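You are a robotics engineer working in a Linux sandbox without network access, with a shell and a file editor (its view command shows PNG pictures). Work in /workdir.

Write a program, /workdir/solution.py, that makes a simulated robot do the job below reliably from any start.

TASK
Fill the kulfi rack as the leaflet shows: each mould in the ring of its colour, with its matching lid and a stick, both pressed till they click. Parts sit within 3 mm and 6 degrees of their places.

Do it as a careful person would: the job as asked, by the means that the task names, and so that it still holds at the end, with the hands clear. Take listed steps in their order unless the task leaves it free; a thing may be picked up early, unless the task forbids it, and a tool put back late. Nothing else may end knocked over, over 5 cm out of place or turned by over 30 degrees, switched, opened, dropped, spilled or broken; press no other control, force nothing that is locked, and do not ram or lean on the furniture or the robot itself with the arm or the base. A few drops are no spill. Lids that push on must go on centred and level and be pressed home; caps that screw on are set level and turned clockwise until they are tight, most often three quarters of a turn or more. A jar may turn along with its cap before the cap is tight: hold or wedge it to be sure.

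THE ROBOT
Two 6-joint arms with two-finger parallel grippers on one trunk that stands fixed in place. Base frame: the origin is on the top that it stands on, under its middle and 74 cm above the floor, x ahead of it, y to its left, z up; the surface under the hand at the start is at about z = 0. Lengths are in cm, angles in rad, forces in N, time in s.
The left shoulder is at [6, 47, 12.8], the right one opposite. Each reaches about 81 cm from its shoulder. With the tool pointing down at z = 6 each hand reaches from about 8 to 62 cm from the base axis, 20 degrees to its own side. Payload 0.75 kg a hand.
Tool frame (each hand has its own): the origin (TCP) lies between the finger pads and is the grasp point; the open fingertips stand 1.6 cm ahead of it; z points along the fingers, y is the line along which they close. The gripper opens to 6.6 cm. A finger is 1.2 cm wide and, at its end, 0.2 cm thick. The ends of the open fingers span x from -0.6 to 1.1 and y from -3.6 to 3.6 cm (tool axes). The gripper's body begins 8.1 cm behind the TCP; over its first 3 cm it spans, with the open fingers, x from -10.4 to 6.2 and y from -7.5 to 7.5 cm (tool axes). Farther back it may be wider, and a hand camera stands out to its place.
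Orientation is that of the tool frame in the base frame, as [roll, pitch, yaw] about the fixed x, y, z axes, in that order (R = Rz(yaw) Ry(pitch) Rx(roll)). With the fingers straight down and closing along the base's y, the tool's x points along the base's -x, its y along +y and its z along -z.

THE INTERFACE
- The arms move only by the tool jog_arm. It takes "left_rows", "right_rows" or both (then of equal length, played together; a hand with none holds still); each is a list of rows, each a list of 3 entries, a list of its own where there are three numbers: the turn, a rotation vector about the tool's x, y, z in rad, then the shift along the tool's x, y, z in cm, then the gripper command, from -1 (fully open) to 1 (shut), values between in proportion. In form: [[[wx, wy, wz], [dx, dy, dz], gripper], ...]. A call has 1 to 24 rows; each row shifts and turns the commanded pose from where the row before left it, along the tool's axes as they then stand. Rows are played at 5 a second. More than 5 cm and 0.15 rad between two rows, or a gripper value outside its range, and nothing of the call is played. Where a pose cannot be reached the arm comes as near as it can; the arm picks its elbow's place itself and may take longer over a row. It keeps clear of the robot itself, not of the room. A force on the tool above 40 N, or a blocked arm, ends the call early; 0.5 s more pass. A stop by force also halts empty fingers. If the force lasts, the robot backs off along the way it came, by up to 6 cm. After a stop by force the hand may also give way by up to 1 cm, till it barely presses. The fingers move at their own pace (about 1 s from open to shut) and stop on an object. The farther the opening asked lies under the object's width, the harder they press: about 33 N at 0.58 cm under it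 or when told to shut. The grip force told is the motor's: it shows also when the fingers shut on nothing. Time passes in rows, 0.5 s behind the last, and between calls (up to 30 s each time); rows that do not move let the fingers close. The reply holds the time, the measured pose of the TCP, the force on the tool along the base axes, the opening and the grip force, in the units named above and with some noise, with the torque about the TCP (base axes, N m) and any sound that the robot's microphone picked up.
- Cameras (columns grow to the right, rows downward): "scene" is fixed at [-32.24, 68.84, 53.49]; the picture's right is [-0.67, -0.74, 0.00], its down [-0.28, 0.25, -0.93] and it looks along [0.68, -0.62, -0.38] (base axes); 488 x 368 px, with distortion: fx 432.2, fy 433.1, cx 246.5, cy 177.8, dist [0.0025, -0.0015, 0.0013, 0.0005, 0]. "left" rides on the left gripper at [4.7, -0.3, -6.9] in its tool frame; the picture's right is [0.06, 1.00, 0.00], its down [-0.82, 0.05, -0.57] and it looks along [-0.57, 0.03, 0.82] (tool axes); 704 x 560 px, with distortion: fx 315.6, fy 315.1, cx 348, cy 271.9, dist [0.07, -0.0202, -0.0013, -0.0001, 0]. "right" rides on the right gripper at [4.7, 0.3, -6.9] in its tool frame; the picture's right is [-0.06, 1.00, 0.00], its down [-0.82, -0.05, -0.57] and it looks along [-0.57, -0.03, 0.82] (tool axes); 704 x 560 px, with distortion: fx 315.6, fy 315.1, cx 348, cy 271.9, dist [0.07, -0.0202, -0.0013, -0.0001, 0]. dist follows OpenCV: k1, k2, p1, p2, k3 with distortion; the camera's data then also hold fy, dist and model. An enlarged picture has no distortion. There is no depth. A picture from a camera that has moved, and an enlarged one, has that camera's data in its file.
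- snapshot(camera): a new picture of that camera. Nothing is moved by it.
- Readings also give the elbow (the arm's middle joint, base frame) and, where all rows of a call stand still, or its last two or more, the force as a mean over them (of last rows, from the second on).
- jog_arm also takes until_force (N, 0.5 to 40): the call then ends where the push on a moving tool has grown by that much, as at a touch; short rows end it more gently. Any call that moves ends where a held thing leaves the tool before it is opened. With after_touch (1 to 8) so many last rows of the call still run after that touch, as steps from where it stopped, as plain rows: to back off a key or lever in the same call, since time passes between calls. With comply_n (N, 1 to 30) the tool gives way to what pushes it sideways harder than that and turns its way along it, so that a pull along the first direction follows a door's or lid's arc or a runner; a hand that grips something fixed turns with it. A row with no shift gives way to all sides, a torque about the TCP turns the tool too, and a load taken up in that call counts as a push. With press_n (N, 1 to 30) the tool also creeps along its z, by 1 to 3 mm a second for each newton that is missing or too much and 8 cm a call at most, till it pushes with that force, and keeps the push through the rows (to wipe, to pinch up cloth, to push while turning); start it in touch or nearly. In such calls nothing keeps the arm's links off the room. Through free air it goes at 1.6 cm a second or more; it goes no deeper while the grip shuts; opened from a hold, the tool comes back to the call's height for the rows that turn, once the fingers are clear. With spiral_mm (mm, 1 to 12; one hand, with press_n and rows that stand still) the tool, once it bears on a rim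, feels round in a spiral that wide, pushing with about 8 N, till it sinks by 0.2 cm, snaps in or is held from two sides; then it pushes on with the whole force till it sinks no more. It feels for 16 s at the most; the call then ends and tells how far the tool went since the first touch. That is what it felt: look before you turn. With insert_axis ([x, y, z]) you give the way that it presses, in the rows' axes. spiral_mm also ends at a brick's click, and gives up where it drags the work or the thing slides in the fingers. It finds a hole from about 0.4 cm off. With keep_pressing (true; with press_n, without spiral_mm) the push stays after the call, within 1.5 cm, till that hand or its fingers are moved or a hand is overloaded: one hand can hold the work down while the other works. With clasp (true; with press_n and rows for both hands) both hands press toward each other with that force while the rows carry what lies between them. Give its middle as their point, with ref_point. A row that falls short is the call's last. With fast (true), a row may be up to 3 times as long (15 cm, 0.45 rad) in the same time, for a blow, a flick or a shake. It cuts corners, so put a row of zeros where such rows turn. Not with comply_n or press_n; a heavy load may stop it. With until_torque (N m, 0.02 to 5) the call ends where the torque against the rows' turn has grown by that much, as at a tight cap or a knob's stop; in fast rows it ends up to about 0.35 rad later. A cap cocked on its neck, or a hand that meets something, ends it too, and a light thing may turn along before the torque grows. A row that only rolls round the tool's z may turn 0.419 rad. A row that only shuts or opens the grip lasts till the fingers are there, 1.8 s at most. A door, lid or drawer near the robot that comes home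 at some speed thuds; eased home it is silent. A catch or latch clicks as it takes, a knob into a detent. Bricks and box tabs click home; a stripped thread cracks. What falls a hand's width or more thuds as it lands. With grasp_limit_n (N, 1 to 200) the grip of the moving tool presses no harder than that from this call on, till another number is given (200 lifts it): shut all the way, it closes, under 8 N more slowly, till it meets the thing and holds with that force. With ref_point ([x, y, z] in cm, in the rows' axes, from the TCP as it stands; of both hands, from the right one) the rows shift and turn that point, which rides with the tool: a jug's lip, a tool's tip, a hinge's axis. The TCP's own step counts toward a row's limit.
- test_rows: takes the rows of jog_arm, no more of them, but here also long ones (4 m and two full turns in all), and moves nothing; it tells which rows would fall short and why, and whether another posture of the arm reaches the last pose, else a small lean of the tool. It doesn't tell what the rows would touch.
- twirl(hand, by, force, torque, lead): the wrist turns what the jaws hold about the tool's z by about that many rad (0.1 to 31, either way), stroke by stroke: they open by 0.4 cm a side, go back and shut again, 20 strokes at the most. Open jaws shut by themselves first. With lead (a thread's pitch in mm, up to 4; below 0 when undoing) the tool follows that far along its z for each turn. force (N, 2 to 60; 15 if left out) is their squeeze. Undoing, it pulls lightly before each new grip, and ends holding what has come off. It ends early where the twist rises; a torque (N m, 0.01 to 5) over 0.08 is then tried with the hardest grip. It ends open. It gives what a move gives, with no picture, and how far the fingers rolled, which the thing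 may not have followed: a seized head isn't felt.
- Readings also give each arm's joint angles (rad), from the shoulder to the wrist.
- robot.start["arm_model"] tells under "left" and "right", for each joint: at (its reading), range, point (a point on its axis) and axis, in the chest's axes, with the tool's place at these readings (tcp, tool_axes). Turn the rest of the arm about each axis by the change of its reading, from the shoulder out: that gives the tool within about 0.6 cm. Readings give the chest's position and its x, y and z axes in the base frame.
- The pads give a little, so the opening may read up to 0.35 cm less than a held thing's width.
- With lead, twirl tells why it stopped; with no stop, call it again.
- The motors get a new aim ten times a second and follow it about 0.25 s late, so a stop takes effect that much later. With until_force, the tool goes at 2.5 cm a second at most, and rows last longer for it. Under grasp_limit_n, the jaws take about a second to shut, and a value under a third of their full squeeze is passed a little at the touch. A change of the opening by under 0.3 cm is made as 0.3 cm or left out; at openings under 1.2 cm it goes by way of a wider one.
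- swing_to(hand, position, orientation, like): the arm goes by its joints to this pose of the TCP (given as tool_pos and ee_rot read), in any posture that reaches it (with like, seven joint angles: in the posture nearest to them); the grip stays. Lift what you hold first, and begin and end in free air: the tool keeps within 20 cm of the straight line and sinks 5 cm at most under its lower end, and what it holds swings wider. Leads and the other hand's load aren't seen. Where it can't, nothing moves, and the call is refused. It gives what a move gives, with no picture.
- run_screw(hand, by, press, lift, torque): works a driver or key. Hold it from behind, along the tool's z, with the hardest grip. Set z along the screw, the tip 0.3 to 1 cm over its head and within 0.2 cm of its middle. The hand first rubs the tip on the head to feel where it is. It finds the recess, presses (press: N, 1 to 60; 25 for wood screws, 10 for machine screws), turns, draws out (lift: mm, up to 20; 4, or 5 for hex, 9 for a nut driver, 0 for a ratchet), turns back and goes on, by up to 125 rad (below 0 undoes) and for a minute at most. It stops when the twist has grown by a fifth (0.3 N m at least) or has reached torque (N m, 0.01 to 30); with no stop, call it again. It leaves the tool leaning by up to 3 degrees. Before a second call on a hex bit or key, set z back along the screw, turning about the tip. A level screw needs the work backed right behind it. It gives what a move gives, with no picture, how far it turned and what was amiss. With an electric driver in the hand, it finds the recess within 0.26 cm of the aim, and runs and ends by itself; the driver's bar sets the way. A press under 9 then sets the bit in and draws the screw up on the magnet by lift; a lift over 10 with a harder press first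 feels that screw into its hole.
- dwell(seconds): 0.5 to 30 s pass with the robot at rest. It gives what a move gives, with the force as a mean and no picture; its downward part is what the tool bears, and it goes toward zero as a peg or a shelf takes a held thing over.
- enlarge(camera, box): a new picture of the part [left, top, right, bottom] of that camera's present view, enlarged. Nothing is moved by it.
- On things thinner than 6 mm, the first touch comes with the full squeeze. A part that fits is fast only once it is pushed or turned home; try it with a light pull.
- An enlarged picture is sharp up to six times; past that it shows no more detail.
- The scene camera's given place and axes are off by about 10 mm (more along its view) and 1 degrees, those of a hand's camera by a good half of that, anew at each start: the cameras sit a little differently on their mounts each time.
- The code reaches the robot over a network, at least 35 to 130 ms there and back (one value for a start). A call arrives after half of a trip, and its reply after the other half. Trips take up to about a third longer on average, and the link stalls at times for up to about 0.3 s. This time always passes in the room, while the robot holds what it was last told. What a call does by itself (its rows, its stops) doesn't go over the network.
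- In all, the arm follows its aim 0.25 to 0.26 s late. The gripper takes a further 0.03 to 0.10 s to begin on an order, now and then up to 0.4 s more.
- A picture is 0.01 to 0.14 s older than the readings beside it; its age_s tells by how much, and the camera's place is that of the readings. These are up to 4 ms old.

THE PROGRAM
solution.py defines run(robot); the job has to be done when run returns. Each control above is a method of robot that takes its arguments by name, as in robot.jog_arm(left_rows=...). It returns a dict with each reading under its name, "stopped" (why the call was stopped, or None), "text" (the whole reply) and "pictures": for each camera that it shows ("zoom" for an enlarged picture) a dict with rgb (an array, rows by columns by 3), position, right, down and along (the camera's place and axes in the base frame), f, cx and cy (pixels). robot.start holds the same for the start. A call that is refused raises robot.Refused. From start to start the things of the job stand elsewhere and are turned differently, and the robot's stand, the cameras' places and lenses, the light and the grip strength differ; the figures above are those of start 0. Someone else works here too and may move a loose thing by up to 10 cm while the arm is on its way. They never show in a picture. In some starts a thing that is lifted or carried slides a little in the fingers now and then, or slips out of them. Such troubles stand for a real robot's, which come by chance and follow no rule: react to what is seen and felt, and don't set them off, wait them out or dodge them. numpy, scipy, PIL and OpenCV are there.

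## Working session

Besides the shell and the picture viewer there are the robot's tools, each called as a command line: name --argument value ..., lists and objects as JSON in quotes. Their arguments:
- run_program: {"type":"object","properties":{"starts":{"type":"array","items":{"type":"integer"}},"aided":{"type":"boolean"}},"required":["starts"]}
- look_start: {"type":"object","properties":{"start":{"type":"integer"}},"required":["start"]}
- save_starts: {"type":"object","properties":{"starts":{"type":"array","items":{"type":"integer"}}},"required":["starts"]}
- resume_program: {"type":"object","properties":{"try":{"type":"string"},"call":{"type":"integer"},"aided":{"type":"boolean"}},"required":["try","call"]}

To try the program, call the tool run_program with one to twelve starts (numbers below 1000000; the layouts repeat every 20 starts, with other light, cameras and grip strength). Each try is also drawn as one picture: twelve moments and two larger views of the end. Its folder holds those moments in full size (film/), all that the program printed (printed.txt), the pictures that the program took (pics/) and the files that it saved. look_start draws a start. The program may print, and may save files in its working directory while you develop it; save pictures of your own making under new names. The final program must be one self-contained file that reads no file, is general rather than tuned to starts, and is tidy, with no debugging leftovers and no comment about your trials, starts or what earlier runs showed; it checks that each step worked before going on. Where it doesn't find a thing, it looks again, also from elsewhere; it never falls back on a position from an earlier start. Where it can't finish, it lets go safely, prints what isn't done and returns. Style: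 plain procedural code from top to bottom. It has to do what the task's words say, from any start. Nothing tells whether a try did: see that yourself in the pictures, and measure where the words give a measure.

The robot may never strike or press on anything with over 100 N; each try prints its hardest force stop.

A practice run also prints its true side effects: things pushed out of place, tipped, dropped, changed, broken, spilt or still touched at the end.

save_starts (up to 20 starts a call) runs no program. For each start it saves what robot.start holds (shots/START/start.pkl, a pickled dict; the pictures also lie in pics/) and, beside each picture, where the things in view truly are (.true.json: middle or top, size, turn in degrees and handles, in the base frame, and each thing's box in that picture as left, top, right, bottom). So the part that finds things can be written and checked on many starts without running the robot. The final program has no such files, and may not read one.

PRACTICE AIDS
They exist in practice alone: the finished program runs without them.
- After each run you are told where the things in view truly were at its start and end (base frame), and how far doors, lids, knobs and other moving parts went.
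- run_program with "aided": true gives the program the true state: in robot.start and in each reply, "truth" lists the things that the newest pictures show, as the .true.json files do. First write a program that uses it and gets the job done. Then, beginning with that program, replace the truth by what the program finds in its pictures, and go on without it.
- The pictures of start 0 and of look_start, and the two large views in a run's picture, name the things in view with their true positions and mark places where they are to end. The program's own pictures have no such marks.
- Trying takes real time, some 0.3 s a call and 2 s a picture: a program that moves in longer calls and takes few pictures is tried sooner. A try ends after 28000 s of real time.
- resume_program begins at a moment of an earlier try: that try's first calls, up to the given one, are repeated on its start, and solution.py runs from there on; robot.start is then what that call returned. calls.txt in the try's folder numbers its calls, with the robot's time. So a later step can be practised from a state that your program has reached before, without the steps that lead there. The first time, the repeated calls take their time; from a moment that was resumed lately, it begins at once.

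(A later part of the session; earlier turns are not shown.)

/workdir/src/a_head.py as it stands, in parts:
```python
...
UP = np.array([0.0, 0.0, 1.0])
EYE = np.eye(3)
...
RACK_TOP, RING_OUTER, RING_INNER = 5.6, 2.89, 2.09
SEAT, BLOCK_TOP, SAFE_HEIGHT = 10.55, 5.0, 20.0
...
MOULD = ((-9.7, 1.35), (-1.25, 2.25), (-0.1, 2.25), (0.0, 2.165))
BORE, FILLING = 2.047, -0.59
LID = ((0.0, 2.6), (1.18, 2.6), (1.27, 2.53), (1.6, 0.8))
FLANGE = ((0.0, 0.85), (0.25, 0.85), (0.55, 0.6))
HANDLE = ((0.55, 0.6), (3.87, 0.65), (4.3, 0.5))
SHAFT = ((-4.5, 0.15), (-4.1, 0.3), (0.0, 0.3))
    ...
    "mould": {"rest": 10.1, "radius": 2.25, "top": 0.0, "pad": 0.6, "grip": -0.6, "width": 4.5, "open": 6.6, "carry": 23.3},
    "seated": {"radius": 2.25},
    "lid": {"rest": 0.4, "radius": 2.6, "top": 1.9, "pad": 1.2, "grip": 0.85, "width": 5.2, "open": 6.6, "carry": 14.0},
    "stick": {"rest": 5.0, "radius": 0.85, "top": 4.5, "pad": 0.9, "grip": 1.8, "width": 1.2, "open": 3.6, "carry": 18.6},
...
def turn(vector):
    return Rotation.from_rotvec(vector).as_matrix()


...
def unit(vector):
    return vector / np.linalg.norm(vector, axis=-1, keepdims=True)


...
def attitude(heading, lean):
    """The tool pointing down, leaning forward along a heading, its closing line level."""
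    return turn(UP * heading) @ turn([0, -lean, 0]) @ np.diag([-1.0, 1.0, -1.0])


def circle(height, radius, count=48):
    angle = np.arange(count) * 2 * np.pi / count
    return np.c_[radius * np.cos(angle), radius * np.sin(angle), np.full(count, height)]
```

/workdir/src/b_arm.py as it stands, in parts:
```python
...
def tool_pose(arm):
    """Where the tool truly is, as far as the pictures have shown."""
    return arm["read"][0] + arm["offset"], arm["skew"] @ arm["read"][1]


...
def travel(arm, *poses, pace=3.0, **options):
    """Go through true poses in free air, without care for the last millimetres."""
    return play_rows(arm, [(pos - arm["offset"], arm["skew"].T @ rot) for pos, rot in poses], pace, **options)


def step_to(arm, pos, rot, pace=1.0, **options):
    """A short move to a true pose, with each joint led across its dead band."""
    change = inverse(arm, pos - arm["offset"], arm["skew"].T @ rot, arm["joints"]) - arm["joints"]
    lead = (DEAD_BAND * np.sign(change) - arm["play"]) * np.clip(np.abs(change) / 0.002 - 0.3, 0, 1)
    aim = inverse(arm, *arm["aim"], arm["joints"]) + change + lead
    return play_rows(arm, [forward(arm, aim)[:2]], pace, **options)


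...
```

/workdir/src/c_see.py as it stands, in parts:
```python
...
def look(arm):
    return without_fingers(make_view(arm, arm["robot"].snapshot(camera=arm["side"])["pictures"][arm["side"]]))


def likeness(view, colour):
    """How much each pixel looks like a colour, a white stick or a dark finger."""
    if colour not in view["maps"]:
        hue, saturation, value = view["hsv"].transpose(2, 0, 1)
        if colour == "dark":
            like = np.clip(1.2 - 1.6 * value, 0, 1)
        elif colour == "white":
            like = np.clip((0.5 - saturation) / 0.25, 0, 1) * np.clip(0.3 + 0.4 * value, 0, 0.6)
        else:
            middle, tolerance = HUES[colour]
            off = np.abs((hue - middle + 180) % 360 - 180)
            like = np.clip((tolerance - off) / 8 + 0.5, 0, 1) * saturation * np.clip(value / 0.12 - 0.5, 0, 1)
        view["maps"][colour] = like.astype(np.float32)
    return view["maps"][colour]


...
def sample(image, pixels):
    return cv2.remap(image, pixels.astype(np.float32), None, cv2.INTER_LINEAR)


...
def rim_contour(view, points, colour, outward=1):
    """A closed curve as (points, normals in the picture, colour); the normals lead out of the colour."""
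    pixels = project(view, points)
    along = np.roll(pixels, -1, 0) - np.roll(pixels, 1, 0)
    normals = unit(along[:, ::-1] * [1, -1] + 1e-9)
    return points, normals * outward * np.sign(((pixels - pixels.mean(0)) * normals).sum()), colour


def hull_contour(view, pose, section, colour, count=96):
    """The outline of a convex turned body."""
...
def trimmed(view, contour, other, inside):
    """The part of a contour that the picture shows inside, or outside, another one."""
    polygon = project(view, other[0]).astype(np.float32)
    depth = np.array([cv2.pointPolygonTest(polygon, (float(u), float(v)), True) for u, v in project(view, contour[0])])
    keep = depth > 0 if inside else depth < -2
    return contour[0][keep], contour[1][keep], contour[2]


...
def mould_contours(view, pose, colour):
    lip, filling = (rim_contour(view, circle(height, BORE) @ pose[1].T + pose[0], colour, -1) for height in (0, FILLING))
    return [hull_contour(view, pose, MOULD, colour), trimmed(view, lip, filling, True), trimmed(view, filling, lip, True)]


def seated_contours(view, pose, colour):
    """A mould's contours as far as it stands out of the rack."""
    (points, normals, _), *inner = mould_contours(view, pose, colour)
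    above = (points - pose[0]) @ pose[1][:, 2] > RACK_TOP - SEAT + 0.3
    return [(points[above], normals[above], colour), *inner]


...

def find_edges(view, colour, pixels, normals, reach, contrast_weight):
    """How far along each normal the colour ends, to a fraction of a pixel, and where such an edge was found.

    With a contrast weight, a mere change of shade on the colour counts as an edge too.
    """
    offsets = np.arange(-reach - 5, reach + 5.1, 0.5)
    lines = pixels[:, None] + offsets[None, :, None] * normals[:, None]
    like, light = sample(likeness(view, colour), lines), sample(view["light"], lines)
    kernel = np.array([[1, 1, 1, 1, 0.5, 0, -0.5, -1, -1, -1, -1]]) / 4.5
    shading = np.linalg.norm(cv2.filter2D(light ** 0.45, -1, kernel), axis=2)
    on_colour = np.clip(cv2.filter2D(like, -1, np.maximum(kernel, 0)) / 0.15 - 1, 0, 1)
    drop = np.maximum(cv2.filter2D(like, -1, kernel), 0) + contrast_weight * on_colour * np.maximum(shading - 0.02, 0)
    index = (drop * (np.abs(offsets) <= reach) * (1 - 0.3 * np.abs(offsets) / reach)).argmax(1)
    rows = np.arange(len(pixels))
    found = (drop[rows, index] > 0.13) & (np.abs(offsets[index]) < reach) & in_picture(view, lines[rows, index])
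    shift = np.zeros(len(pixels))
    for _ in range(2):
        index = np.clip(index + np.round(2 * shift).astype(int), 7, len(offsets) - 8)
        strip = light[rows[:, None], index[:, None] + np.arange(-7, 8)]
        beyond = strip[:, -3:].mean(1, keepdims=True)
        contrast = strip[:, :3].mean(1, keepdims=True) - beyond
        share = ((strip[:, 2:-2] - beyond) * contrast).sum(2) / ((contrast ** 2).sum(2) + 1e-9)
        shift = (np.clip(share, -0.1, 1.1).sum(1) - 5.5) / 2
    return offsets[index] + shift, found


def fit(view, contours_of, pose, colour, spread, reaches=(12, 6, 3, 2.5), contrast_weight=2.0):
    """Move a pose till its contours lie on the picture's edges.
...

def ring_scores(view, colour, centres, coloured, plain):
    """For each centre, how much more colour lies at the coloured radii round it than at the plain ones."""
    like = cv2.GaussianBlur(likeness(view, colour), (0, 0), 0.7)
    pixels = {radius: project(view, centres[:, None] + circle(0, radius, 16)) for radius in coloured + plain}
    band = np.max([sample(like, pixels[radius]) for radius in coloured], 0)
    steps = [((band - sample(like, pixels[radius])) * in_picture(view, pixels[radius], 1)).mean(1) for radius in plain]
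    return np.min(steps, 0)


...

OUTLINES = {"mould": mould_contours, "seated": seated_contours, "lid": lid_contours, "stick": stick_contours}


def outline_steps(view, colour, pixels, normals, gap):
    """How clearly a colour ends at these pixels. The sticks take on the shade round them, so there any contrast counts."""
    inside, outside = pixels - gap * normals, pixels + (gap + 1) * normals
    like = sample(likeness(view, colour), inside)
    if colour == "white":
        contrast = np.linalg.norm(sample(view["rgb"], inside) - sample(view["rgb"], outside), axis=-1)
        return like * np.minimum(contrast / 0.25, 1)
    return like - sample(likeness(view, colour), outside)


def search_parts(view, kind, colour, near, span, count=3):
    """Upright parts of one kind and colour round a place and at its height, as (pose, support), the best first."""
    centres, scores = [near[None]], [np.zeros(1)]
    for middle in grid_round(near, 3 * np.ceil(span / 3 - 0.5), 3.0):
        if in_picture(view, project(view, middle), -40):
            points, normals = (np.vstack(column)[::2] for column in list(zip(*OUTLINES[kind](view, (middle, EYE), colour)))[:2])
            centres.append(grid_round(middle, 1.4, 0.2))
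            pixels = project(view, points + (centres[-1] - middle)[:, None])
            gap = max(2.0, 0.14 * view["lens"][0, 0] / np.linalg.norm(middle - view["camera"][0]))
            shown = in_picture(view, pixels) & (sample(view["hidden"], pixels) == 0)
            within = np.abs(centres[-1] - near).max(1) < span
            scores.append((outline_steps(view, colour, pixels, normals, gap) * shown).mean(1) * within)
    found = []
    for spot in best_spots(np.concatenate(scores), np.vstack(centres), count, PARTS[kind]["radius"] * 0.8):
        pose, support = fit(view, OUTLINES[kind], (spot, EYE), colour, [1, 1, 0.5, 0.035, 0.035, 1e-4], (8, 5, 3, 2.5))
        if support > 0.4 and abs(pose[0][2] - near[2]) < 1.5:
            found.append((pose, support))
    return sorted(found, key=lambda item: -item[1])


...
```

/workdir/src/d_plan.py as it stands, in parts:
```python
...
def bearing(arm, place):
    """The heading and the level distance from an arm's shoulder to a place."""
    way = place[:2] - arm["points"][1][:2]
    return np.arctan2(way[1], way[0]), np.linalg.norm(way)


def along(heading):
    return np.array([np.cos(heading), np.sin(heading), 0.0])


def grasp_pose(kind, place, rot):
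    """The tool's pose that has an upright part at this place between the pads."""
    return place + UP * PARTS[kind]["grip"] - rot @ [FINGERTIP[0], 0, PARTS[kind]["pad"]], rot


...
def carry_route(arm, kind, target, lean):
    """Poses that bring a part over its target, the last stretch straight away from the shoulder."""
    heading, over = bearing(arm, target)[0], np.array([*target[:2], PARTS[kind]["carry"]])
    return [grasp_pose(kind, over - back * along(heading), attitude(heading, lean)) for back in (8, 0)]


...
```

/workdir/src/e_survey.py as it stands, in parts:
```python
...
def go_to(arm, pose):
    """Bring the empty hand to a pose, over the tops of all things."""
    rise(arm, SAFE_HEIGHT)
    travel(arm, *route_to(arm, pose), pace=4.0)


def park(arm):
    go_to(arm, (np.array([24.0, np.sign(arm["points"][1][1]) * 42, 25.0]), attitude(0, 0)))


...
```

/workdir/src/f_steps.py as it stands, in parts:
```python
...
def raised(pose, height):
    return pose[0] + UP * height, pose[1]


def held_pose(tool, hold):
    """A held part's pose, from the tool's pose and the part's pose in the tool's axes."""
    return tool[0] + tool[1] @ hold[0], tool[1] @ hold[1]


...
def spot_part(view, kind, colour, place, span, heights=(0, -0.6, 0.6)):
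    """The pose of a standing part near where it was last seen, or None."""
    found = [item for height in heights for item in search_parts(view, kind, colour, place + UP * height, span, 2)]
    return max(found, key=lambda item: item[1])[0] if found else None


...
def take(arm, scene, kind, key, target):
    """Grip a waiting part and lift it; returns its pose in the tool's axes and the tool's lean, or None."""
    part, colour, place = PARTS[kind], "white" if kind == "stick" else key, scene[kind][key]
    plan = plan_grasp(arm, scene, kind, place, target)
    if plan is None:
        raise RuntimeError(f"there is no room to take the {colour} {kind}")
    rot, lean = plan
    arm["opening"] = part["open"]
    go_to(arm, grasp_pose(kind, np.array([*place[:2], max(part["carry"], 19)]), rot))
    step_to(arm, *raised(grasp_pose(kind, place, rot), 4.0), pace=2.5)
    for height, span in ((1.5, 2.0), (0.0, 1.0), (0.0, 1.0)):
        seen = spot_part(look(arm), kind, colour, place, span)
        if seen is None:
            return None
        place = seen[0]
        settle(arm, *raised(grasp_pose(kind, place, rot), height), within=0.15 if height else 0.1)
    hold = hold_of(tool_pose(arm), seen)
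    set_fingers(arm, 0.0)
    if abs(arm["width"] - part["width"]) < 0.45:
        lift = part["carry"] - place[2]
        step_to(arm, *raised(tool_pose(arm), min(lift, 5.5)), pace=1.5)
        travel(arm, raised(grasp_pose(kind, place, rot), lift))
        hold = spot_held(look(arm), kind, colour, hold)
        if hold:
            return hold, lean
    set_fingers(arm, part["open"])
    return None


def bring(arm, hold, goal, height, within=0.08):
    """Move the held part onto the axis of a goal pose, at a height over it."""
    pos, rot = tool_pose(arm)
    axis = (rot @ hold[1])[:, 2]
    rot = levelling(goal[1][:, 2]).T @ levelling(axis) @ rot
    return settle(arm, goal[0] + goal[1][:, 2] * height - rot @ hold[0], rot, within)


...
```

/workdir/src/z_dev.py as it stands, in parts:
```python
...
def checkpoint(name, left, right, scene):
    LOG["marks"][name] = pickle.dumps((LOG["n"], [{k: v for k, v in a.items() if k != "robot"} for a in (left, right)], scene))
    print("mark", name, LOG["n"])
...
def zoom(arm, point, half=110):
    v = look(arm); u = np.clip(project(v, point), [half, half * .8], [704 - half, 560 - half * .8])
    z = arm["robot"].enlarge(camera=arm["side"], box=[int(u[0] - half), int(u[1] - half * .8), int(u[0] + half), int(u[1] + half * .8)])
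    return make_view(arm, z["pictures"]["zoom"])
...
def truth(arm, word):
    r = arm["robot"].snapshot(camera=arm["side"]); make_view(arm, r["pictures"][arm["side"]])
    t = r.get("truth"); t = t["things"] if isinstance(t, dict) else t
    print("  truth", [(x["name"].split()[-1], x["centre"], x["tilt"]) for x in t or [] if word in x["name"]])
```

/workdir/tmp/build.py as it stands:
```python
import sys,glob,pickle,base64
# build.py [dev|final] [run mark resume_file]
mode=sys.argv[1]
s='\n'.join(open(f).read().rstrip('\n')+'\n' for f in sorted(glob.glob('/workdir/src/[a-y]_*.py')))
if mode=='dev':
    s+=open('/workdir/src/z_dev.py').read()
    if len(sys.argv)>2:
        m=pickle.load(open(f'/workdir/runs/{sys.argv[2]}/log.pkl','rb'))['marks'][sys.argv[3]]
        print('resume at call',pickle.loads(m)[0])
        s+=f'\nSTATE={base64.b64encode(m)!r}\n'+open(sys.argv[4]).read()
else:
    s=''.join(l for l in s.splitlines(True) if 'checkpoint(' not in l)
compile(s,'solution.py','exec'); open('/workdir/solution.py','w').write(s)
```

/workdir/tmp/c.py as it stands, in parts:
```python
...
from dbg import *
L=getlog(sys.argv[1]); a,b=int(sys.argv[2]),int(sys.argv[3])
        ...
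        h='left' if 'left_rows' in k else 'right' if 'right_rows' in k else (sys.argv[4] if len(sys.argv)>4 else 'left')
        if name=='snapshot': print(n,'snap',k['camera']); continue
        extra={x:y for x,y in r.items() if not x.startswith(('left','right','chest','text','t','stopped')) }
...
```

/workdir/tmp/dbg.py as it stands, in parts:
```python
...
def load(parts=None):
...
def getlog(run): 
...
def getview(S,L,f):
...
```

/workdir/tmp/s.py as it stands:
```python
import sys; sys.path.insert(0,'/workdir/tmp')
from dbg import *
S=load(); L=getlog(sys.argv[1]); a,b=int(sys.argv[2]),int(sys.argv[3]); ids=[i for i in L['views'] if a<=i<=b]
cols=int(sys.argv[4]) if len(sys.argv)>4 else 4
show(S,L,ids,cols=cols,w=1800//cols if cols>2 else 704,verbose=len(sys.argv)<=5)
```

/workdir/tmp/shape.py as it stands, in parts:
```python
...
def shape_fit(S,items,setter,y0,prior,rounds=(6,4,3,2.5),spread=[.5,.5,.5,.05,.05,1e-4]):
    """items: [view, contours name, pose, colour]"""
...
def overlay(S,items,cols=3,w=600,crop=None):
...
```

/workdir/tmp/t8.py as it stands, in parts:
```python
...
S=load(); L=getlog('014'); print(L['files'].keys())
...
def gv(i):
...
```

View /workdir/tmp/a.png

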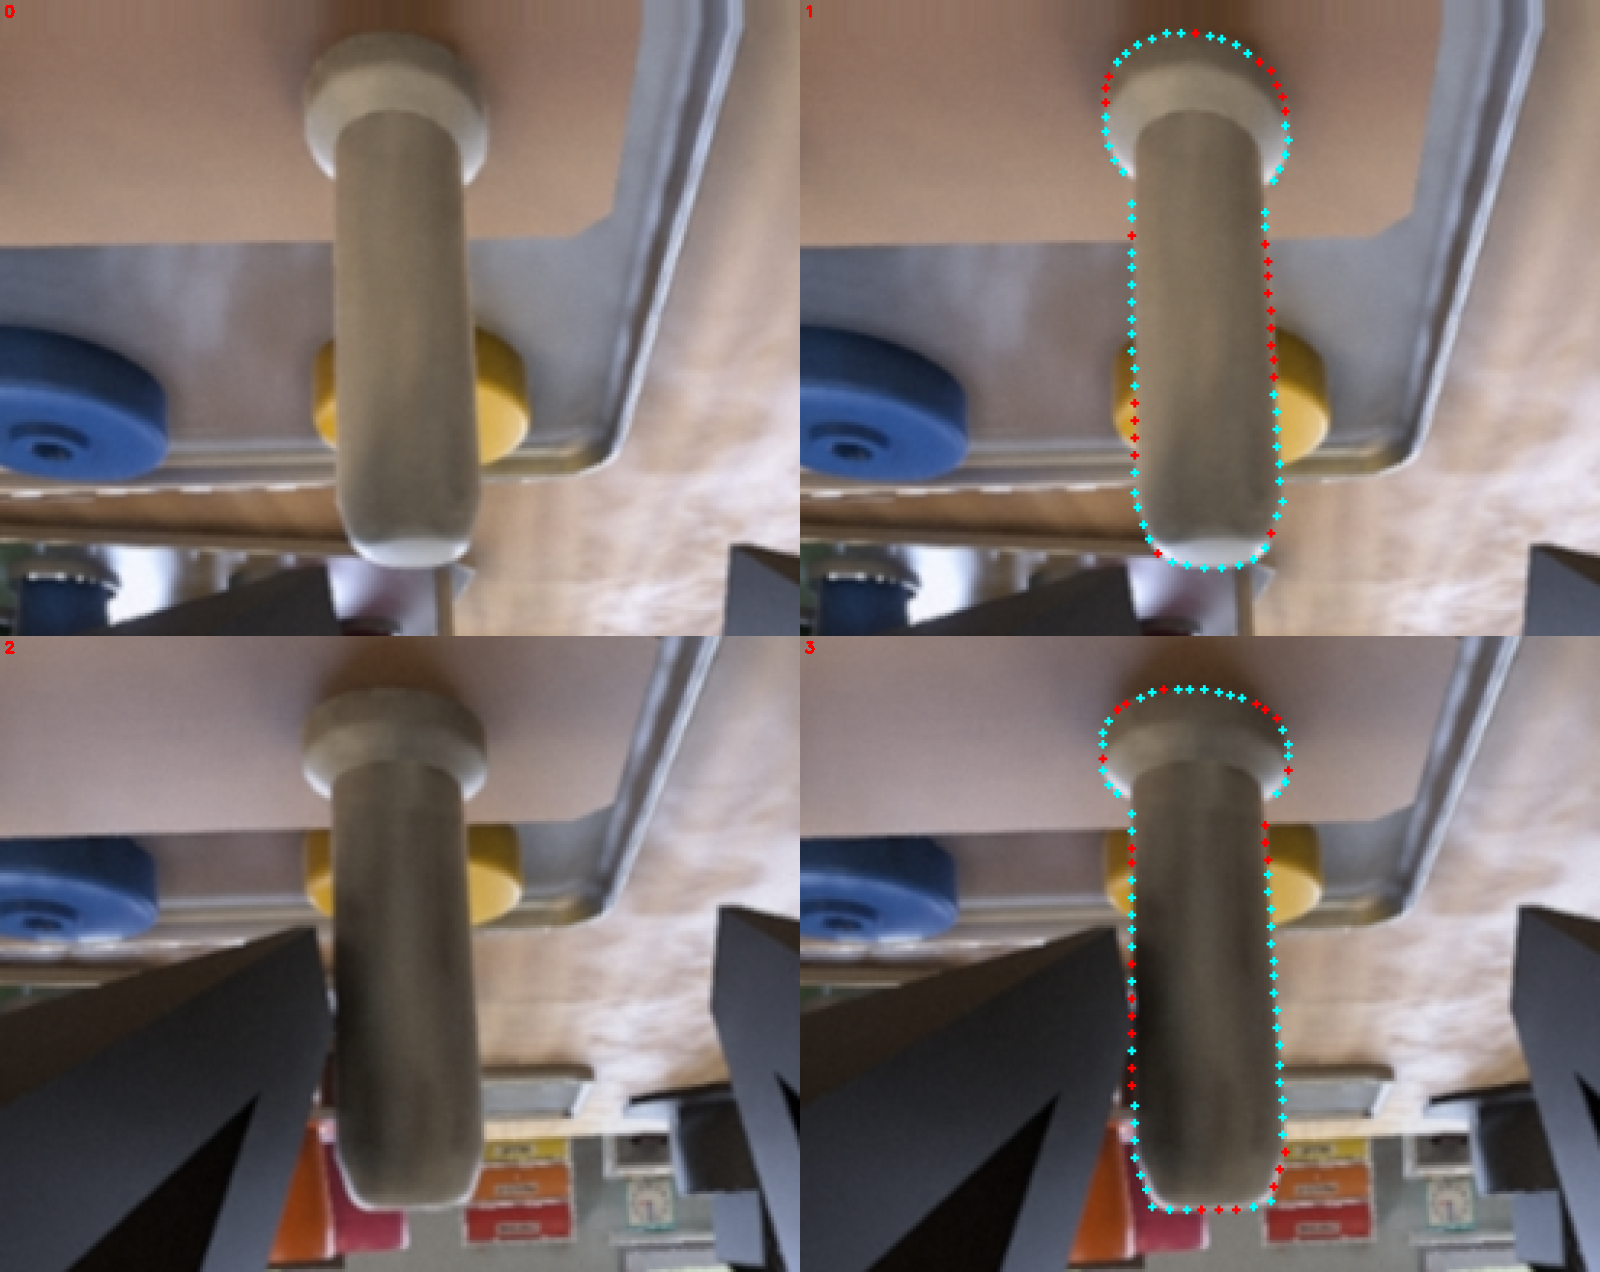

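```bash
cd /workdir && python3 - <<'EOF'
s=open('src/c_see.py').read()
a=s.index('        elif colour == "white":'); b=s.index('        else:\n            middle, tolerance')
s=s[:a]+'''        elif colour == "white":
            like = np.clip(1 - 1.6 * saturation, 0, 1) * np.clip(value / 0.3 - 0.5, 0, 1)
        elif colour == "any":
            like = np.full_like(value, 0.5)
'''+s[b:]
a=s.index('def outline_steps'); b=s.index('def search_parts')
s=s[:a]+'''def outline_steps(view, colour, pixels, normals, gap):
    """How clearly a colour ends at these pixels."""
    inside, outside = pixels - gap * normals, pixels + (gap + 1) * normals
    if colour == "any":
        return np.minimum(np.linalg.norm(sample(view["rgb"], inside) - sample(view["rgb"], outside), axis=-1), 0.15) * 3
    return sample(likeness(view, colour), inside) - sample(likeness(view, colour), outside)


'''+s[b:]
s=s.replace('''[1, 1, 0.5, 0.035, 0.035, 1e-4], (8, 5, 3, 2.5))''','''[1, 1, 0.5, 0.04, 0.04, 1e-4], (8, 5, 3, 2.5),
                            0.0 if colour == "white" else 2.0)''')
s=s.replace('''def ring_scores(''','''def polish(view, contours_of, found, colour, spread):
    """Try to better a fit, given as (pose, support), from poses that look much alike in this picture."""
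    right = view["camera"][1][:, 0]
    for _ in range(2):
        (pos, rot), support = found
        ray = unit(pos - view["camera"][0])
        for shift, tilt in [(sign * shift, sign * tilt) for sign in (1, -1)
                            for shift, tilt in ((0.4 * ray, 0), (0.3 * rot[:, 2], 0), (0 * ray, 0.07))]:
            if found[1] < 0.85:
                trial = fit(view, contours_of, (pos + shift, turn(right * tilt) @ rot), colour, spread, (8, 5, 3, 2.5))
                found = max(found, trial, key=lambda item: item[1])
        if found[1] < support + 0.03:
            break
    return found


def ring_scores(''')
open('src/c_see.py','w').write(s)
EOF
cat > tmp/t11.py <<'EOF'
from t8 import *
ims=[];lab=[]
for i in [k for k in L['views'] if 'zoom' not in L['files'][k]][1:]:
    v=gv(i); t=time.time(); f=sorted([x for h in (0,-.6,.6) for x in S['search_parts'](v,'stick','any',np.array([24.0,-22.6,5+h]),2.0,3)],key=lambda x:-x[1]); im=img(v)
    if f: f.insert(0,S['polish'](v,S['stick_contours'],f[0],'any',[.5,.5,.5,.04,.04,1e-4]))
    print(i,[(p[0].round(2).tolist(),round(s,2)) for p,s in f[:4]],round(time.time()-t,2), f and np.degrees(f[0][0][1][:2,2]))
for n in range(20):
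    st=pickle.load(open(f'shots/{n}/start.pkl','rb')); arm=S['make_arm'](rb(st),'right'); v=S['make_view'](arm,st['pictures']['right']); S['calibrate_mount'](arm,[v]); v=S['without_fingers'](S['locate_view'](arm,v))
    T=np.array([t['centre'] for t in json.load(open(f'shots/{n}/pics/000_right.true.json'))['things'] if 'stick' in t['name']])
    t=time.time(); f=S['search_parts'](v,'stick','white',np.array([34.0,-24,5]),18,10)
    print(n,len(T),[(round(np.linalg.norm((T-p[0])[:,:2],axis=1).min(),1),round(s,2)) for p,s in f],round(time.time()-t,1))
EOF
python3 tmp/t11.py | sed 's/np.float64//g; s/[()]//g'
```

```text
dict_keys[390, 389, 387, 386, 382, 381, 379, 378, 372, 371, 369, 368, 366, 365, 361, 357, 356]
361 [] 0.0 []
365 [] 0.11 []
368 [[24.47, -22.82, 4.61], 0.89, [24.5, -22.81, 4.55], 0.85, [24.14, -22.98, 5.38], 0.48, [24.52, -22.79, 4.84], 0.44] 0.14 [-2.6 -1.5]
371 [[24.6, -22.84, 4.61], 0.82, [24.57, -22.85, 4.95], 0.61, [24.25, -23.06, 4.99], 0.53, [25.04, -22.56, 4.4], 0.52] 0.23 [-2.99 -1.56]
378 [[24.09, -22.26, 5.04], 0.88, [24.09, -22.26, 5.04], 0.88, [24.1, -22.23, 4.9], 0.86, [24.1, -22.21, 4.85], 0.86] 0.14 [-0.16 -1.95]
381 [[24.17, -22.21, 4.9], 0.84, [24.17, -22.21, 4.9], 0.84, [24.17, -22.2, 4.87], 0.83, [24.14, -22.52, 5.73], 0.46] 0.17 [-0.38 -1.74]
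386 [[24.97, -21.66, 5.37], 0.69, [24.99, -21.51, 5.13], 0.52, [24.93, -22.05, 5.11], 0.52, [24.95, -21.8, 5.41], 0.5] 0.22 [-1.57 -8.99]
389 [[25.0, -22.13, 5.36], 0.71, [25.02, -22.04, 5.28], 0.64, [25.03, -22.01, 5.17], 0.53, [25.03, -21.94, 5.52], 0.45] 0.24 [-0.35 -1.75]
0 5 [0.4, 1.0, 0.4, 0.96, 0.5, 0.9, 0.6, 0.86, 2.5, 0.41] 0.3
1 5 [1.1, 0.9, 1.0, 0.82, 1.1, 0.82, 1.0, 0.82, 1.0, 0.81, 1.1, 0.68, 1.0, 0.65] 0.3
2 5 [0.8, 0.9, 0.8, 0.83, 0.7, 0.8] 0.3
3 5 [1.6, 0.84, 1.7, 0.84, 1.5, 0.77, 1.6, 0.72, 1.6, 0.7, 1.6, 0.7] 0.3
4 5 [0.7, 1.0, 0.7, 0.95, 4.9, 0.47] 0.2
5 5 [1.2, 0.98, 0.9, 0.88, 1.4, 0.84, 1.4, 0.83, 1.4, 0.75] 0.3
6 5 [1.2, 0.95, 1.2, 0.83, 1.4, 0.81, 1.4, 0.81, 1.3, 0.79] 0.4
7 5 [1.4, 1.0, 1.4, 0.98, 1.3, 0.94, 1.5, 0.88, 1.5, 0.88, 1.6, 0.84, 1.7, 0.84, 1.5, 0.82] 0.3
8 5 [2.0, 0.92, 2.0, 0.85, 2.2, 0.74, 2.2, 0.72] 0.3
9 5 [1.5, 0.98, 1.7, 0.8, 1.8, 0.79, 1.8, 0.79, 1.6, 0.78, 1.5, 0.75] 0.3
10 5 [1.0, 1.0, 1.0, 1.0, 1.0, 1.0, 1.0, 1.0, 1.0, 0.98, 3.8, 0.47] 0.2
11 5 [1.0, 1.0, 1.2, 0.98, 1.4, 0.97, 1.4, 0.97, 0.8, 0.95] 0.2
12 5 [2.1, 0.8, 1.9, 0.76, 2.0, 0.76, 2.0, 0.75, 1.9, 0.75, 2.0, 0.71, 2.0, 0.62] 0.3
13 5 [0.4, 0.82, 0.5, 0.82, 0.2, 0.79, 0.2, 0.73, 0.3, 0.73, 0.3, 0.72, 8.1, 0.5] 0.3
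14 5 [1.7, 0.91, 1.6, 0.86, 1.7, 0.76, 1.7, 0.76] 0.3
15 5 [1.5, 1.0, 1.4, 1.0, 1.4, 1.0, 1.7, 0.98, 1.8, 0.98, 2.5, 0.44] 0.2
16 5 [1.1, 0.94, 1.2, 0.91, 1.2, 0.91, 1.0, 0.79, 12.5, 0.49] 0.3
17 4 [0.4, 0.84, 0.5, 0.79, 0.5, 0.79, 0.6, 0.79, 0.4, 0.78, 0.4, 0.75, 0.4, 0.75] 0.3
18 5 [1.0, 1.0, 0.7, 1.0, 0.8, 0.98, 0.7, 0.95] 0.2
19 5 [0.9, 0.79, 0.9, 0.69] 0.2
```

```bash
cd /workdir && python3 - <<'EOF'
s=open('src/f_steps.py').read()
s=s.replace('''    found = [item for height in heights for item in search_parts(view, kind, colour, place + UP * height, span, 2)]
    return max(found, key=lambda item: item[1])[0] if found else None
''','''    found = [item for height in heights for item in search_parts(view, kind, colour, place + UP * height, span)]
    if not found:
        return None
    pose, support = polish(view, OUTLINES[kind], max(found, key=lambda item: item[1]), colour, [0.5, 0.5, 0.5, 0.04, 0.04, 1e-4])
    return pose if support > 0.5 else None
''')
s=s.replace('''"white" if kind == "stick" else key''','''"any" if kind == "stick" else key''')
s=s.replace('''    step_to(arm, *raised(grasp_pose(kind, place, rot), 4.0), pace=2.5)
''','''    step_to(arm, *grasp_pose(kind, place + 4 * UP - 4 * rot[:, 2] * [1, 1, 0], rot), pace=2.5)
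''')
open('src/f_steps.py','w').write(s)
EOF
cat > tmp/r7.py <<'EOF'
def resume(left, right, scene):
    colour = "green"; target = scene["mould"][colour]
    for k in scene["stick"]: scene["stick"][k][2] = 5.0
    park(left)
    key = min(scene["stick"], key=lambda k: scene["stick"][k][0])
    hold, lean = take(right, scene, "stick", key, target)
    print(hold[0], hold[1][:, 2], lean, right["width"]); truth(right, "stick")
    route = carry_route(right, "stick", target, lean)
    travel(right, route[0])
    zoom(right, held_pose(tool_pose(right), hold)[0] - UP * 1.5, 130)
    seen = spot_part(look(right), "lid", colour, target - UP * 0.8, 2.0); print("lid", seen[0], seen[1][:, 2])
    travel(right, route[1])
    h = bearing(left, target)[0]
    go_to(left, (target - along(h) * 11 + UP * 10, attitude(h, 0.9)))
    travel(left, (target - along(h) * 8 + UP * 5.5, attitude(h, 1.0)))
    goal = (seen[0] + UP * 1.6, EYE)
    bring(right, hold, goal, 5.5)
    zoom(left, goal[0] + UP * 3, 130)
    zoom(left, goal[0] + UP * 7, 130)
    zoom(right, goal[0] + UP * 3, 130)
    truth(right, "stick")
    scene["hold"] = hold; scene["goal"] = goal
    checkpoint("s1", left, right, scene)
EOF
python3 tmp/build.py dev 013_start1 lid3 tmp/r7.py
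```

```text
resume at call 355
```

resume_program --try "013_start1" --call 355 --aided true

```text
start 1: the program ran to its end; ended at 352 s after 26 calls; force stops 0; side effects: kulfi stick1 is still touched; picture: runs/015_start1/film.png
truly, at the start (base frame, cm): kulfi rack middle [38.3, 6.9, 2.8], turned -17.0 degrees; pink kulfi mould middle [25.3, 30.7, 5.3], turned -91.0 degrees; yellow kulfi mould middle [38.6, 40.9, 5.3], turned -91.0 degrees; green kulfi mould middle [42.3, 30.3, 5.3], turned -91.0 degrees; orange kulfi mould middle [33.8, 30.5, 5.3], turned -91.0 degrees; blue kulfi mould middle [29.6, 41.1, 5.3], turned -91.0 degrees; pink mould lid middle [38.8, -16.2, 1.2], turned -94.0 degrees; kulfi stick middle [24.3, -22.2, 4.9], turned -94.0 degrees; yellow mould lid middle [25.9, -9.0, 1.2], turned -94.0 degrees; kulfi stick middle [29.1, -22.5, 4.9], turned -94.0 degrees; green mould lid middle [29.8, -15.6, 1.2], turned -94.0 degrees; kulfi stick middle [33.9, -22.8, 4.9], turned -94.0 degrees; orange mould lid middle [43.5, -10.0, 1.2], turned -94.0 degrees; kulfi stick middle [38.6, -23.1, 4.9], turned -94.0 degrees; blue mould lid middle [34.7, -9.5, 1.2], turned -94.0 degrees; kulfi stick middle [43.4, -23.4, 4.9], turned -94.0 degrees
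truly, at the end (base frame, cm): kulfi rack middle [38.3, 6.9, 2.8], turned -17.0 degrees; pink kulfi mould middle [32.0, 12.2, 5.8], turned -102.0 degrees; yellow kulfi mould middle [39.3, 10.0, 5.8], turned -127.0 degrees; green kulfi mould middle [46.6, 7.8, 5.8], turned -109.0 degrees; orange kulfi mould middle [33.7, 4.9, 5.8], turned -116.0 degrees; blue kulfi mould middle [41.1, 2.7, 5.8], turned -127.0 degrees; pink mould lid middle [38.7, -16.2, 1.2], turned -93.0 degrees; kulfi stick middle [41.3, 1.6, 18.5], turned -76.0 degrees; yellow mould lid middle [25.8, -9.1, 1.2], turned -93.0 degrees; kulfi stick middle [29.0, -22.6, 4.9], turned -93.0 degrees; green mould lid middle [46.6, 7.8, 10.5], turned 42.0 degrees; kulfi stick middle [33.8, -22.9, 4.9], turned -93.0 degrees; orange mould lid middle [43.4, -10.1, 1.2], turned -93.0 degrees; kulfi stick middle [38.6, -23.1, 4.9], turned -93.0 degrees; blue mould lid middle [34.6, -9.6, 1.2], turned -93.0 degrees; kulfi stick middle [43.4, -23.4, 4.9], turned -93.0 degrees
[ 1.47 -0.    2.3 ] [-0.58  0.   -0.81] 0.7330382858376184 1.07
  truth [('stick', [24.8, -22.4, 18.5], 1), ('stick', [29.0, -22.6, 4.9], 0), ('stick', [33.8, -22.9, 4.9], 0), ('stick', [38.6, -23.1, 4.9], 0), ('stick', [43.4, -23.4, 4.9], 0)]
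Traceback (most recent call last):
  File "solution.py", line 893, in run
    resume(left, right, scene)
    ~~~~~~^^^^^^^^^^^^^^^^^^^^
  File "solution.py", line 922, in resume
    seen = spot_part(look(right), "lid", colour, target - UP * 0.8, 2.0); print("lid", seen[0], seen[1][:, 2])
                                                                                       ~~~~^^^
TypeError: 'NoneType' object is not subscriptable

cpu 1 calls 381
```

```bash
cd /workdir && python3 tmp/c.py 015 356 400; python3 tmp/s.py 015 356 400 4 | tail -40
```

```text
356 jog l 329.1 [45.65  8.7  18.48] [ 1. -1. -4.] 2.81   ['travel', 'rise', 'go_to']
357 jog l 331.7 [23.89 41.91 24.86] [ 3. -1.  2.] 2.81   ['travel', 'go_to', 'park']
358 jog r 333.9 [ 23.8  -22.99  22.4 ] [-0. -1.  4.] 3.56   ['travel', 'go_to', 'take']
359 jog r 335.4 [ 21.75 -24.36  11.7 ] [-0.  1.  3.] 3.56   ['step_to', 'take', 'resume']
360 snap right
361 jog r 337.1 [ 23.98 -23.13   8.79] [-0.  1.  3.] 3.56   ['step_to', 'settle', 'take']
362 jog r 337.9 [ 24.2  -23.29   8.87] [ 1.  1. -4.] 3.56   ['step_to', 'settle', 'take']
363 jog r 338.6 [ 24.3  -23.17   9.13] [ 2. -2. -3.] 3.56   ['step_to', 'settle', 'take']
364 snap right
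365 jog r 340.1 [ 24.29 -23.16   7.35] [-1.  2.  3.] 3.56   ['step_to', 'settle', 'take']
366 jog r 340.8 [ 24.39 -23.31   7.24] [-1.  0. -3.] 3.56   ['step_to', 'settle', 'take']
367 jog r 341.7 [ 24.56 -23.08   7.61] [ 2. -1. -5.] 3.56   ['step_to', 'settle', 'take']
368 jog r 342.4 [ 24.5  -23.     7.75] [ 1.  4. -1.] 3.56   ['step_to', 'settle', 'take']
369 jog r 343.2 [ 24.37 -22.93   7.61] [-0.  0.  2.] 3.56   ['step_to', 'settle', 'take']
370 snap right
371 jog r 344.2 [ 24.34 -22.93   7.58] [ 0.  0. -0.] 3.56   ['step_to', 'settle', 'take']
372 jog r 345.0 [ 24.46 -22.96   7.62] [1. 4. 2.] 3.56   ['step_to', 'settle', 'take']
373 jog r 346.4 [ 24.47 -22.97   7.61] [-0.  4.  1.] 1.07   ['set_fingers', 'take', 'resume']
374 jog r 347.9 [ 24.16 -22.89  13.06] [ 1.  1. -6.] 1.07   ['step_to', 'take', 'resume']
375 jog r 349.1 [ 24.55 -23.11  21.  ] [ 0.  1. -3.] 1.07   ['travel', 'take', 'resume']
376 snap right
377 snap right
378 jog r 351.8 [41.4   0.77 21.32] [-6. -7. -3.] 1.07   ['travel', 'resume', 'run']
379 snap right
364 polish stick any [ 24.67 -22.81   4.58] [-0.82 -0.97] 0.8
364 polish stick any [ 24.83 -22.7    4.4 ] [-1.57 -2.04] 0.73
364 polish stick any [ 24.66 -22.82   4.62] [-3.84 -2.37] 0.75
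370 search_parts stick any [ 24.67 -22.85   4.64] [-0.24 -0.14] 0.67
370 search_parts stick any [ 24.67 -22.85   4.64] [-0.19 -0.1 ] 0.67
370 search_parts stick any [ 24.67 -22.85   4.64] [-0.12 -0.07] 0.67
370 search_parts stick any [ 24.77 -22.78   4.54] [ 0.68 -0.35] 0.63
370 search_parts stick any [ 24.85 -22.75   4.13] [-0.04 -0.32] 0.41
370 search_parts stick any [ 24.82 -22.76   4.15] [ 0.08 -0.24] 0.41
370 search_parts stick any [ 24.53 -22.92   5.05] [ 0.32 -0.05] 0.54
370 search_parts stick any [ 25.04 -22.69   5.05] [-0.37  0.09] 0.49
370 search_parts stick any [ 25.61 -22.2    5.06] [ 0.18 -0.49] 0.25
370 polish stick any [ 24.78 -22.78   4.54] [ 0.44 -0.41] 0.63
370 polish stick any [ 24.7  -22.83   5.05] [ 0.41 -0.35] 0.45
370 polish stick any [ 24.61 -22.9    4.66] [2.66 1.67] 0.66
370 polish stick any [ 24.67 -22.85   4.64] [-0.24 -0.13] 0.67
370 polish stick any [ 24.78 -22.78   4.54] [ 0.53 -0.35] 0.63
370 polish stick any [ 24.74 -22.81   4.62] [-3.58 -1.96] 0.74
370 polish stick any [ 24.85 -22.75   4.53] [-3.1  -1.98] 0.59
370 polish stick any [ 24.77 -22.8    5.04] [-3.42 -1.97] 0.48
370 polish stick any [ 24.67 -22.85   4.64] [-0.23 -0.13] 0.67
370 polish stick any [ 24.74 -22.81   4.62] [-3.48 -1.87] 0.75
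370 polish stick any [ 24.85 -22.75   4.53] [-2.96 -1.93] 0.58
370 polish stick any [ 24.77 -22.79   4.62] [-5.34 -2.98] 0.75
376 spot_held stick any [ 24.84 -22.9   18.  ] [-2.3  -1.84] 0.59
376 spot_held stick any [ 24.46 -23.17  17.84] [-4.93 -0.33] 0.19
376 spot_held stick any [ 24.83 -22.9   18.  ] [-2.26 -1.78] 0.59
376 spot_held stick any [ 24.72 -22.99  18.03] [2.36 2.2 ] 0.56
376 spot_held stick any [ 24.87 -22.9   18.01] [-5.35 -2.95] 0.59
376 spot_held stick any [ 24.79 -22.89  17.19] [-6.86  3.75] 0.16
381 search_parts lid_c green [46.91  7.5   9.37] [-0.19  0.09] 0.41
381 search_parts lid_c green [46.94  7.53  9.29] [-0.75  0.37] 0.43
381 search_parts lid_c green [45.13  6.    9.18] [0.03 0.36] 0.1
381 search_parts lid_c green [46.88  7.46  9.4 ] [-0.16  0.59] 0.38
381 polish lid_c green [46.98  7.56  9.23] [-1.34  0.97] 0.45
381 polish lid_c green [46.95  7.51  9.29] [-1.09  1.4 ] 0.44
381 polish lid_c green [46.88  7.43  9.38] [1.01 3.24] 0.39
381 polish lid_c green [46.93  7.5   9.31] [-0.97  1.39] 0.43
381 polish lid_c green [46.97  7.55  9.24] [-1.32  1.08] 0.44
381 polish lid_c green [47.03  7.64  9.13] [-3.92 -1.75] 0.43Traceback (most recent call last):
  File "/workdir/tmp/c.py", line 9, in <module>
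    print(n,name[:3],h[0],r['t'],np.array(r[h+'_tool_pos']),np.array(r[h+'_force']).round(0),r[h+'_gripper_width'],r['stopped'] or '',extra or '',[x.split(':')[0] for x in w[1:4]])
                          ~^^^^^
KeyError: 't'
```

View /workdir/tmp/a.png

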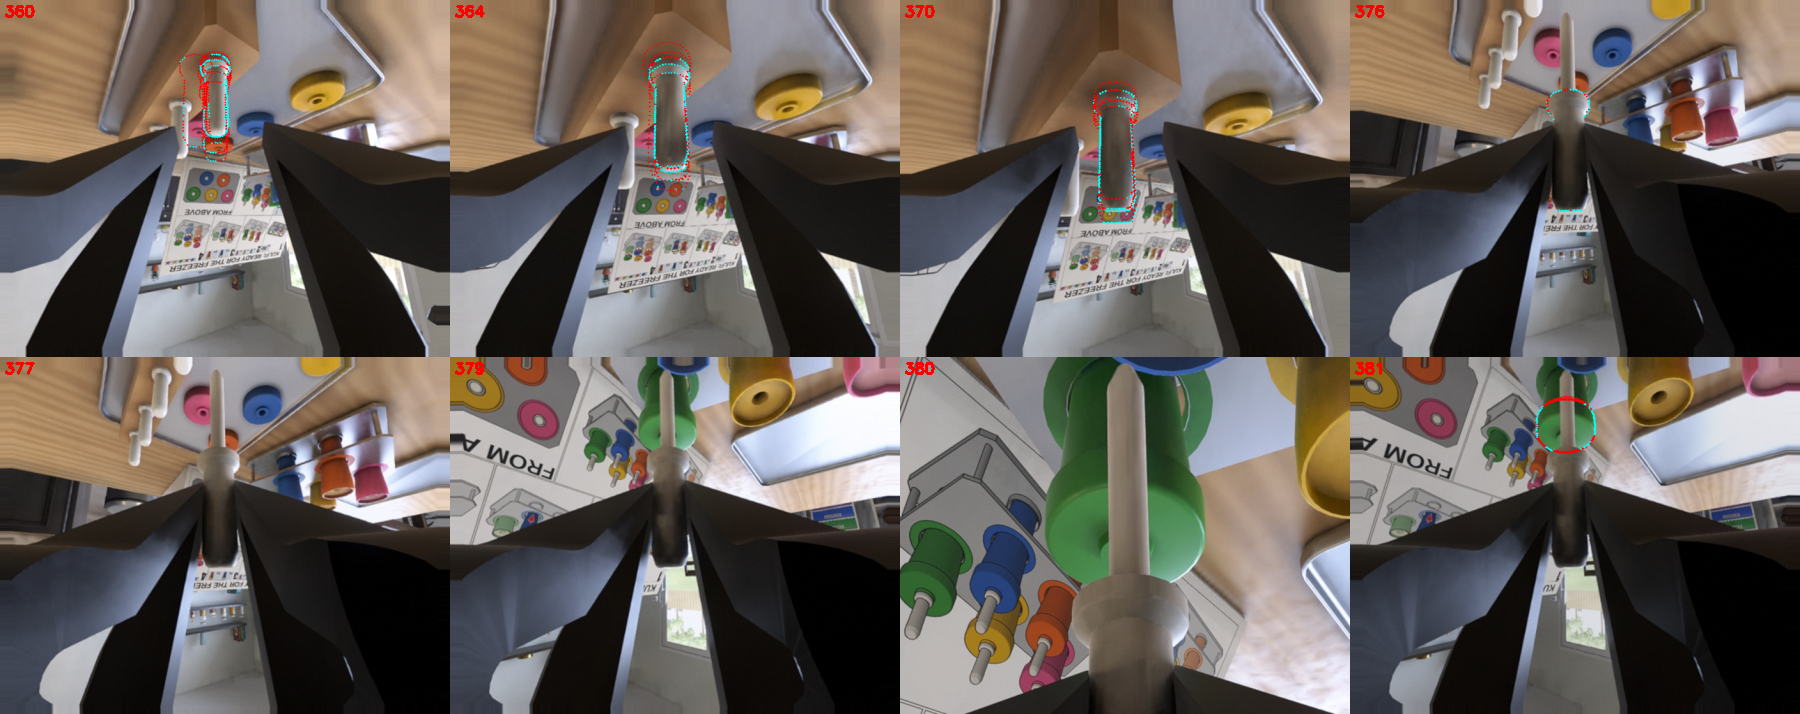

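```bash
cd /workdir && sed -i "s/    if name=='snapshot': print(n,'snap',k\['camera'\]); continue/    if name in('snapshot','enlarge'): print(n,'snap',k['camera']); continue/" tmp/c.py && python3 - <<'EOF'
s=open('src/c_see.py').read()
a=s.index('def seated_contours'); b=s.index('def find_edges')
s=s[:a]+'''def above_rack(contour, rim):
    """The part of a seated mould's contour that stands out of the rack."""
    keep = (contour[0] - rim[0]) @ rim[1][:, 2] > RACK_TOP - SEAT + 0.3
    return contour[0][keep], contour[1][keep], contour[2]


def seated_contours(view, pose, colour):
    outline, *inner = mould_contours(view, pose, colour)
    return [above_rack(outline, pose), *inner]


def lid_contours(view, pose, colour):
    return [hull_contour(view, pose, LID, colour)]


def covered_contours(view, pose, colour):
    """A seated mould with its lid on, and the ring that it stands in; the pose is the lid's."""
    rim = (pose[0] + pose[1][:, 2] * LID_DEPTH, pose[1])
    lid, mould = hull_contour(view, pose, LID, colour), hull_contour(view, rim, MOULD, colour)
    ring = rim_contour(view, circle(RACK_TOP - SEAT, RING_OUTER) @ rim[1].T + rim[0], colour)
    ring = trimmed(view, trimmed(view, ring, mould, False), lid, False)
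    return [trimmed(view, lid, mould, False), above_rack(trimmed(view, mould, lid, False), rim), ring]


def stick_contours(view, pose, colour):
    flange, handle = hull_contour(view, pose, FLANGE, colour, 40), hull_contour(view, pose, HANDLE, colour, 64)
    return [trimmed(view, flange, handle, False), trimmed(view, handle, flange, False)]


def whole_stick_contours(view, pose, colour):
    shaft = trimmed(view, hull_contour(view, pose, SHAFT, colour), hull_contour(view, pose, FLANGE, colour, 40), False)
    return stick_contours(view, pose, colour) + [shaft]


'''+s[b:]
s=s.replace('''"lid": lid_contours, "stick": stick_contours}''','''"lid": lid_contours, "covered": covered_contours,
            "stick": stick_contours, "whole stick": whole_stick_contours}''')
s=s.replace('PARTS[kind]["radius"] * 0.8','0.7 if kind == "stick" else 2.0')
open('src/c_see.py','w').write(s)
s=open('src/a_head.py').read()
s=s.replace('''    "seated": {"radius": 2.25},\n''','')
s=s.replace('BORE, FILLING = 2.047, -0.59','BORE, FILLING, LID_DEPTH = 2.047, -0.59, 0.85')
open('src/a_head.py','w').write(s)
EOF
cat > tmp/t13.py <<'EOF'
from shape import *
S=load(); L=getlog('015'); L0=getlog('013')
n,(left,right),scene=pickle.loads(L0['marks']['lid3'])
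def gv(i):
    v=getview(S,L,i); arm=left if L['views'][i]['side']=='left' else right
    return S['without_fingers'](S['locate_view'](arm,v))
f=[f for f in L['fits'] if f['id']==376][0]; hold=S['hold_of'](f['tool'],f['pose'])
items=[]
for i in (376,379,380):
    v=gv(i); p,s=S['fit'](v,S['whole_stick_contours'],S['held_pose'](v['tool'],hold),'any',[.5,.5,.5,.1,.1,.1],(12,6,4)); items.append([v,'whole_stick_contours',p,'any'])
def setter(y):
    S['SHAFT']=((-4.5,y[0]),(y[1],y[2]),(0,y[3]))
y=shape_fit(S,items,setter,[.12,-4,.3,.3],[.1,.3,.1,.1],rounds=(8,6,4,3,3),spread=[.5,.5,.5,.1,.1,1e-4])
for it in items: h=S['hold_of'](it[0]['tool'],it[2]); print(h[0],np.degrees(np.arcsin(h[1][:2,2])),h[0]-4.5*h[1][:,2])
v=gv(381); v=S['without'](v,*[S['body_points'](items[1][2],sec) for sec in (S['SHAFT'],S['FLANGE'])])
f=S['search_parts'](v,'covered','green',np.array([46.6,7.8,9.7]),2.0); print([(p[0],np.degrees(p[1][:2,2]),s) for p,s in f])
items.append([v,'covered_contours',f[0][0],'green'])
overlay(S,items,cols=2,w=800)
EOF
python3 tmp/t13.py
```

```text
0.52 0.77 0.75 
 [0.134, -4.035, 0.306, 0.305] med 0.341
0.54 0.79 0.78 
 [0.146, -4.063, 0.308, 0.306] med 0.303
0.57 0.81 0.8 
 [0.145, -4.065, 0.308, 0.307] med 0.26
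0.71 0.81 0.81 
 [0.146, -4.068, 0.31, 0.309] med 0.18
0.72 0.81 0.77 
 [0.145, -4.067, 0.311, 0.31] med 0.172
[1.54 0.01 2.24] [-41.64  -0.37] [4.53 0.04 5.61]
[1.54 0.   2.27] [-41.87  -0.29] [4.54 0.03 5.62]
[1.53 0.01 2.26] [-41.69  -0.21] [4.53 0.03 5.62]
[(array([46.86,  7.49,  9.47]), array([ 1.39, -1.4 ]), np.float64(0.6674757281553397))]
```

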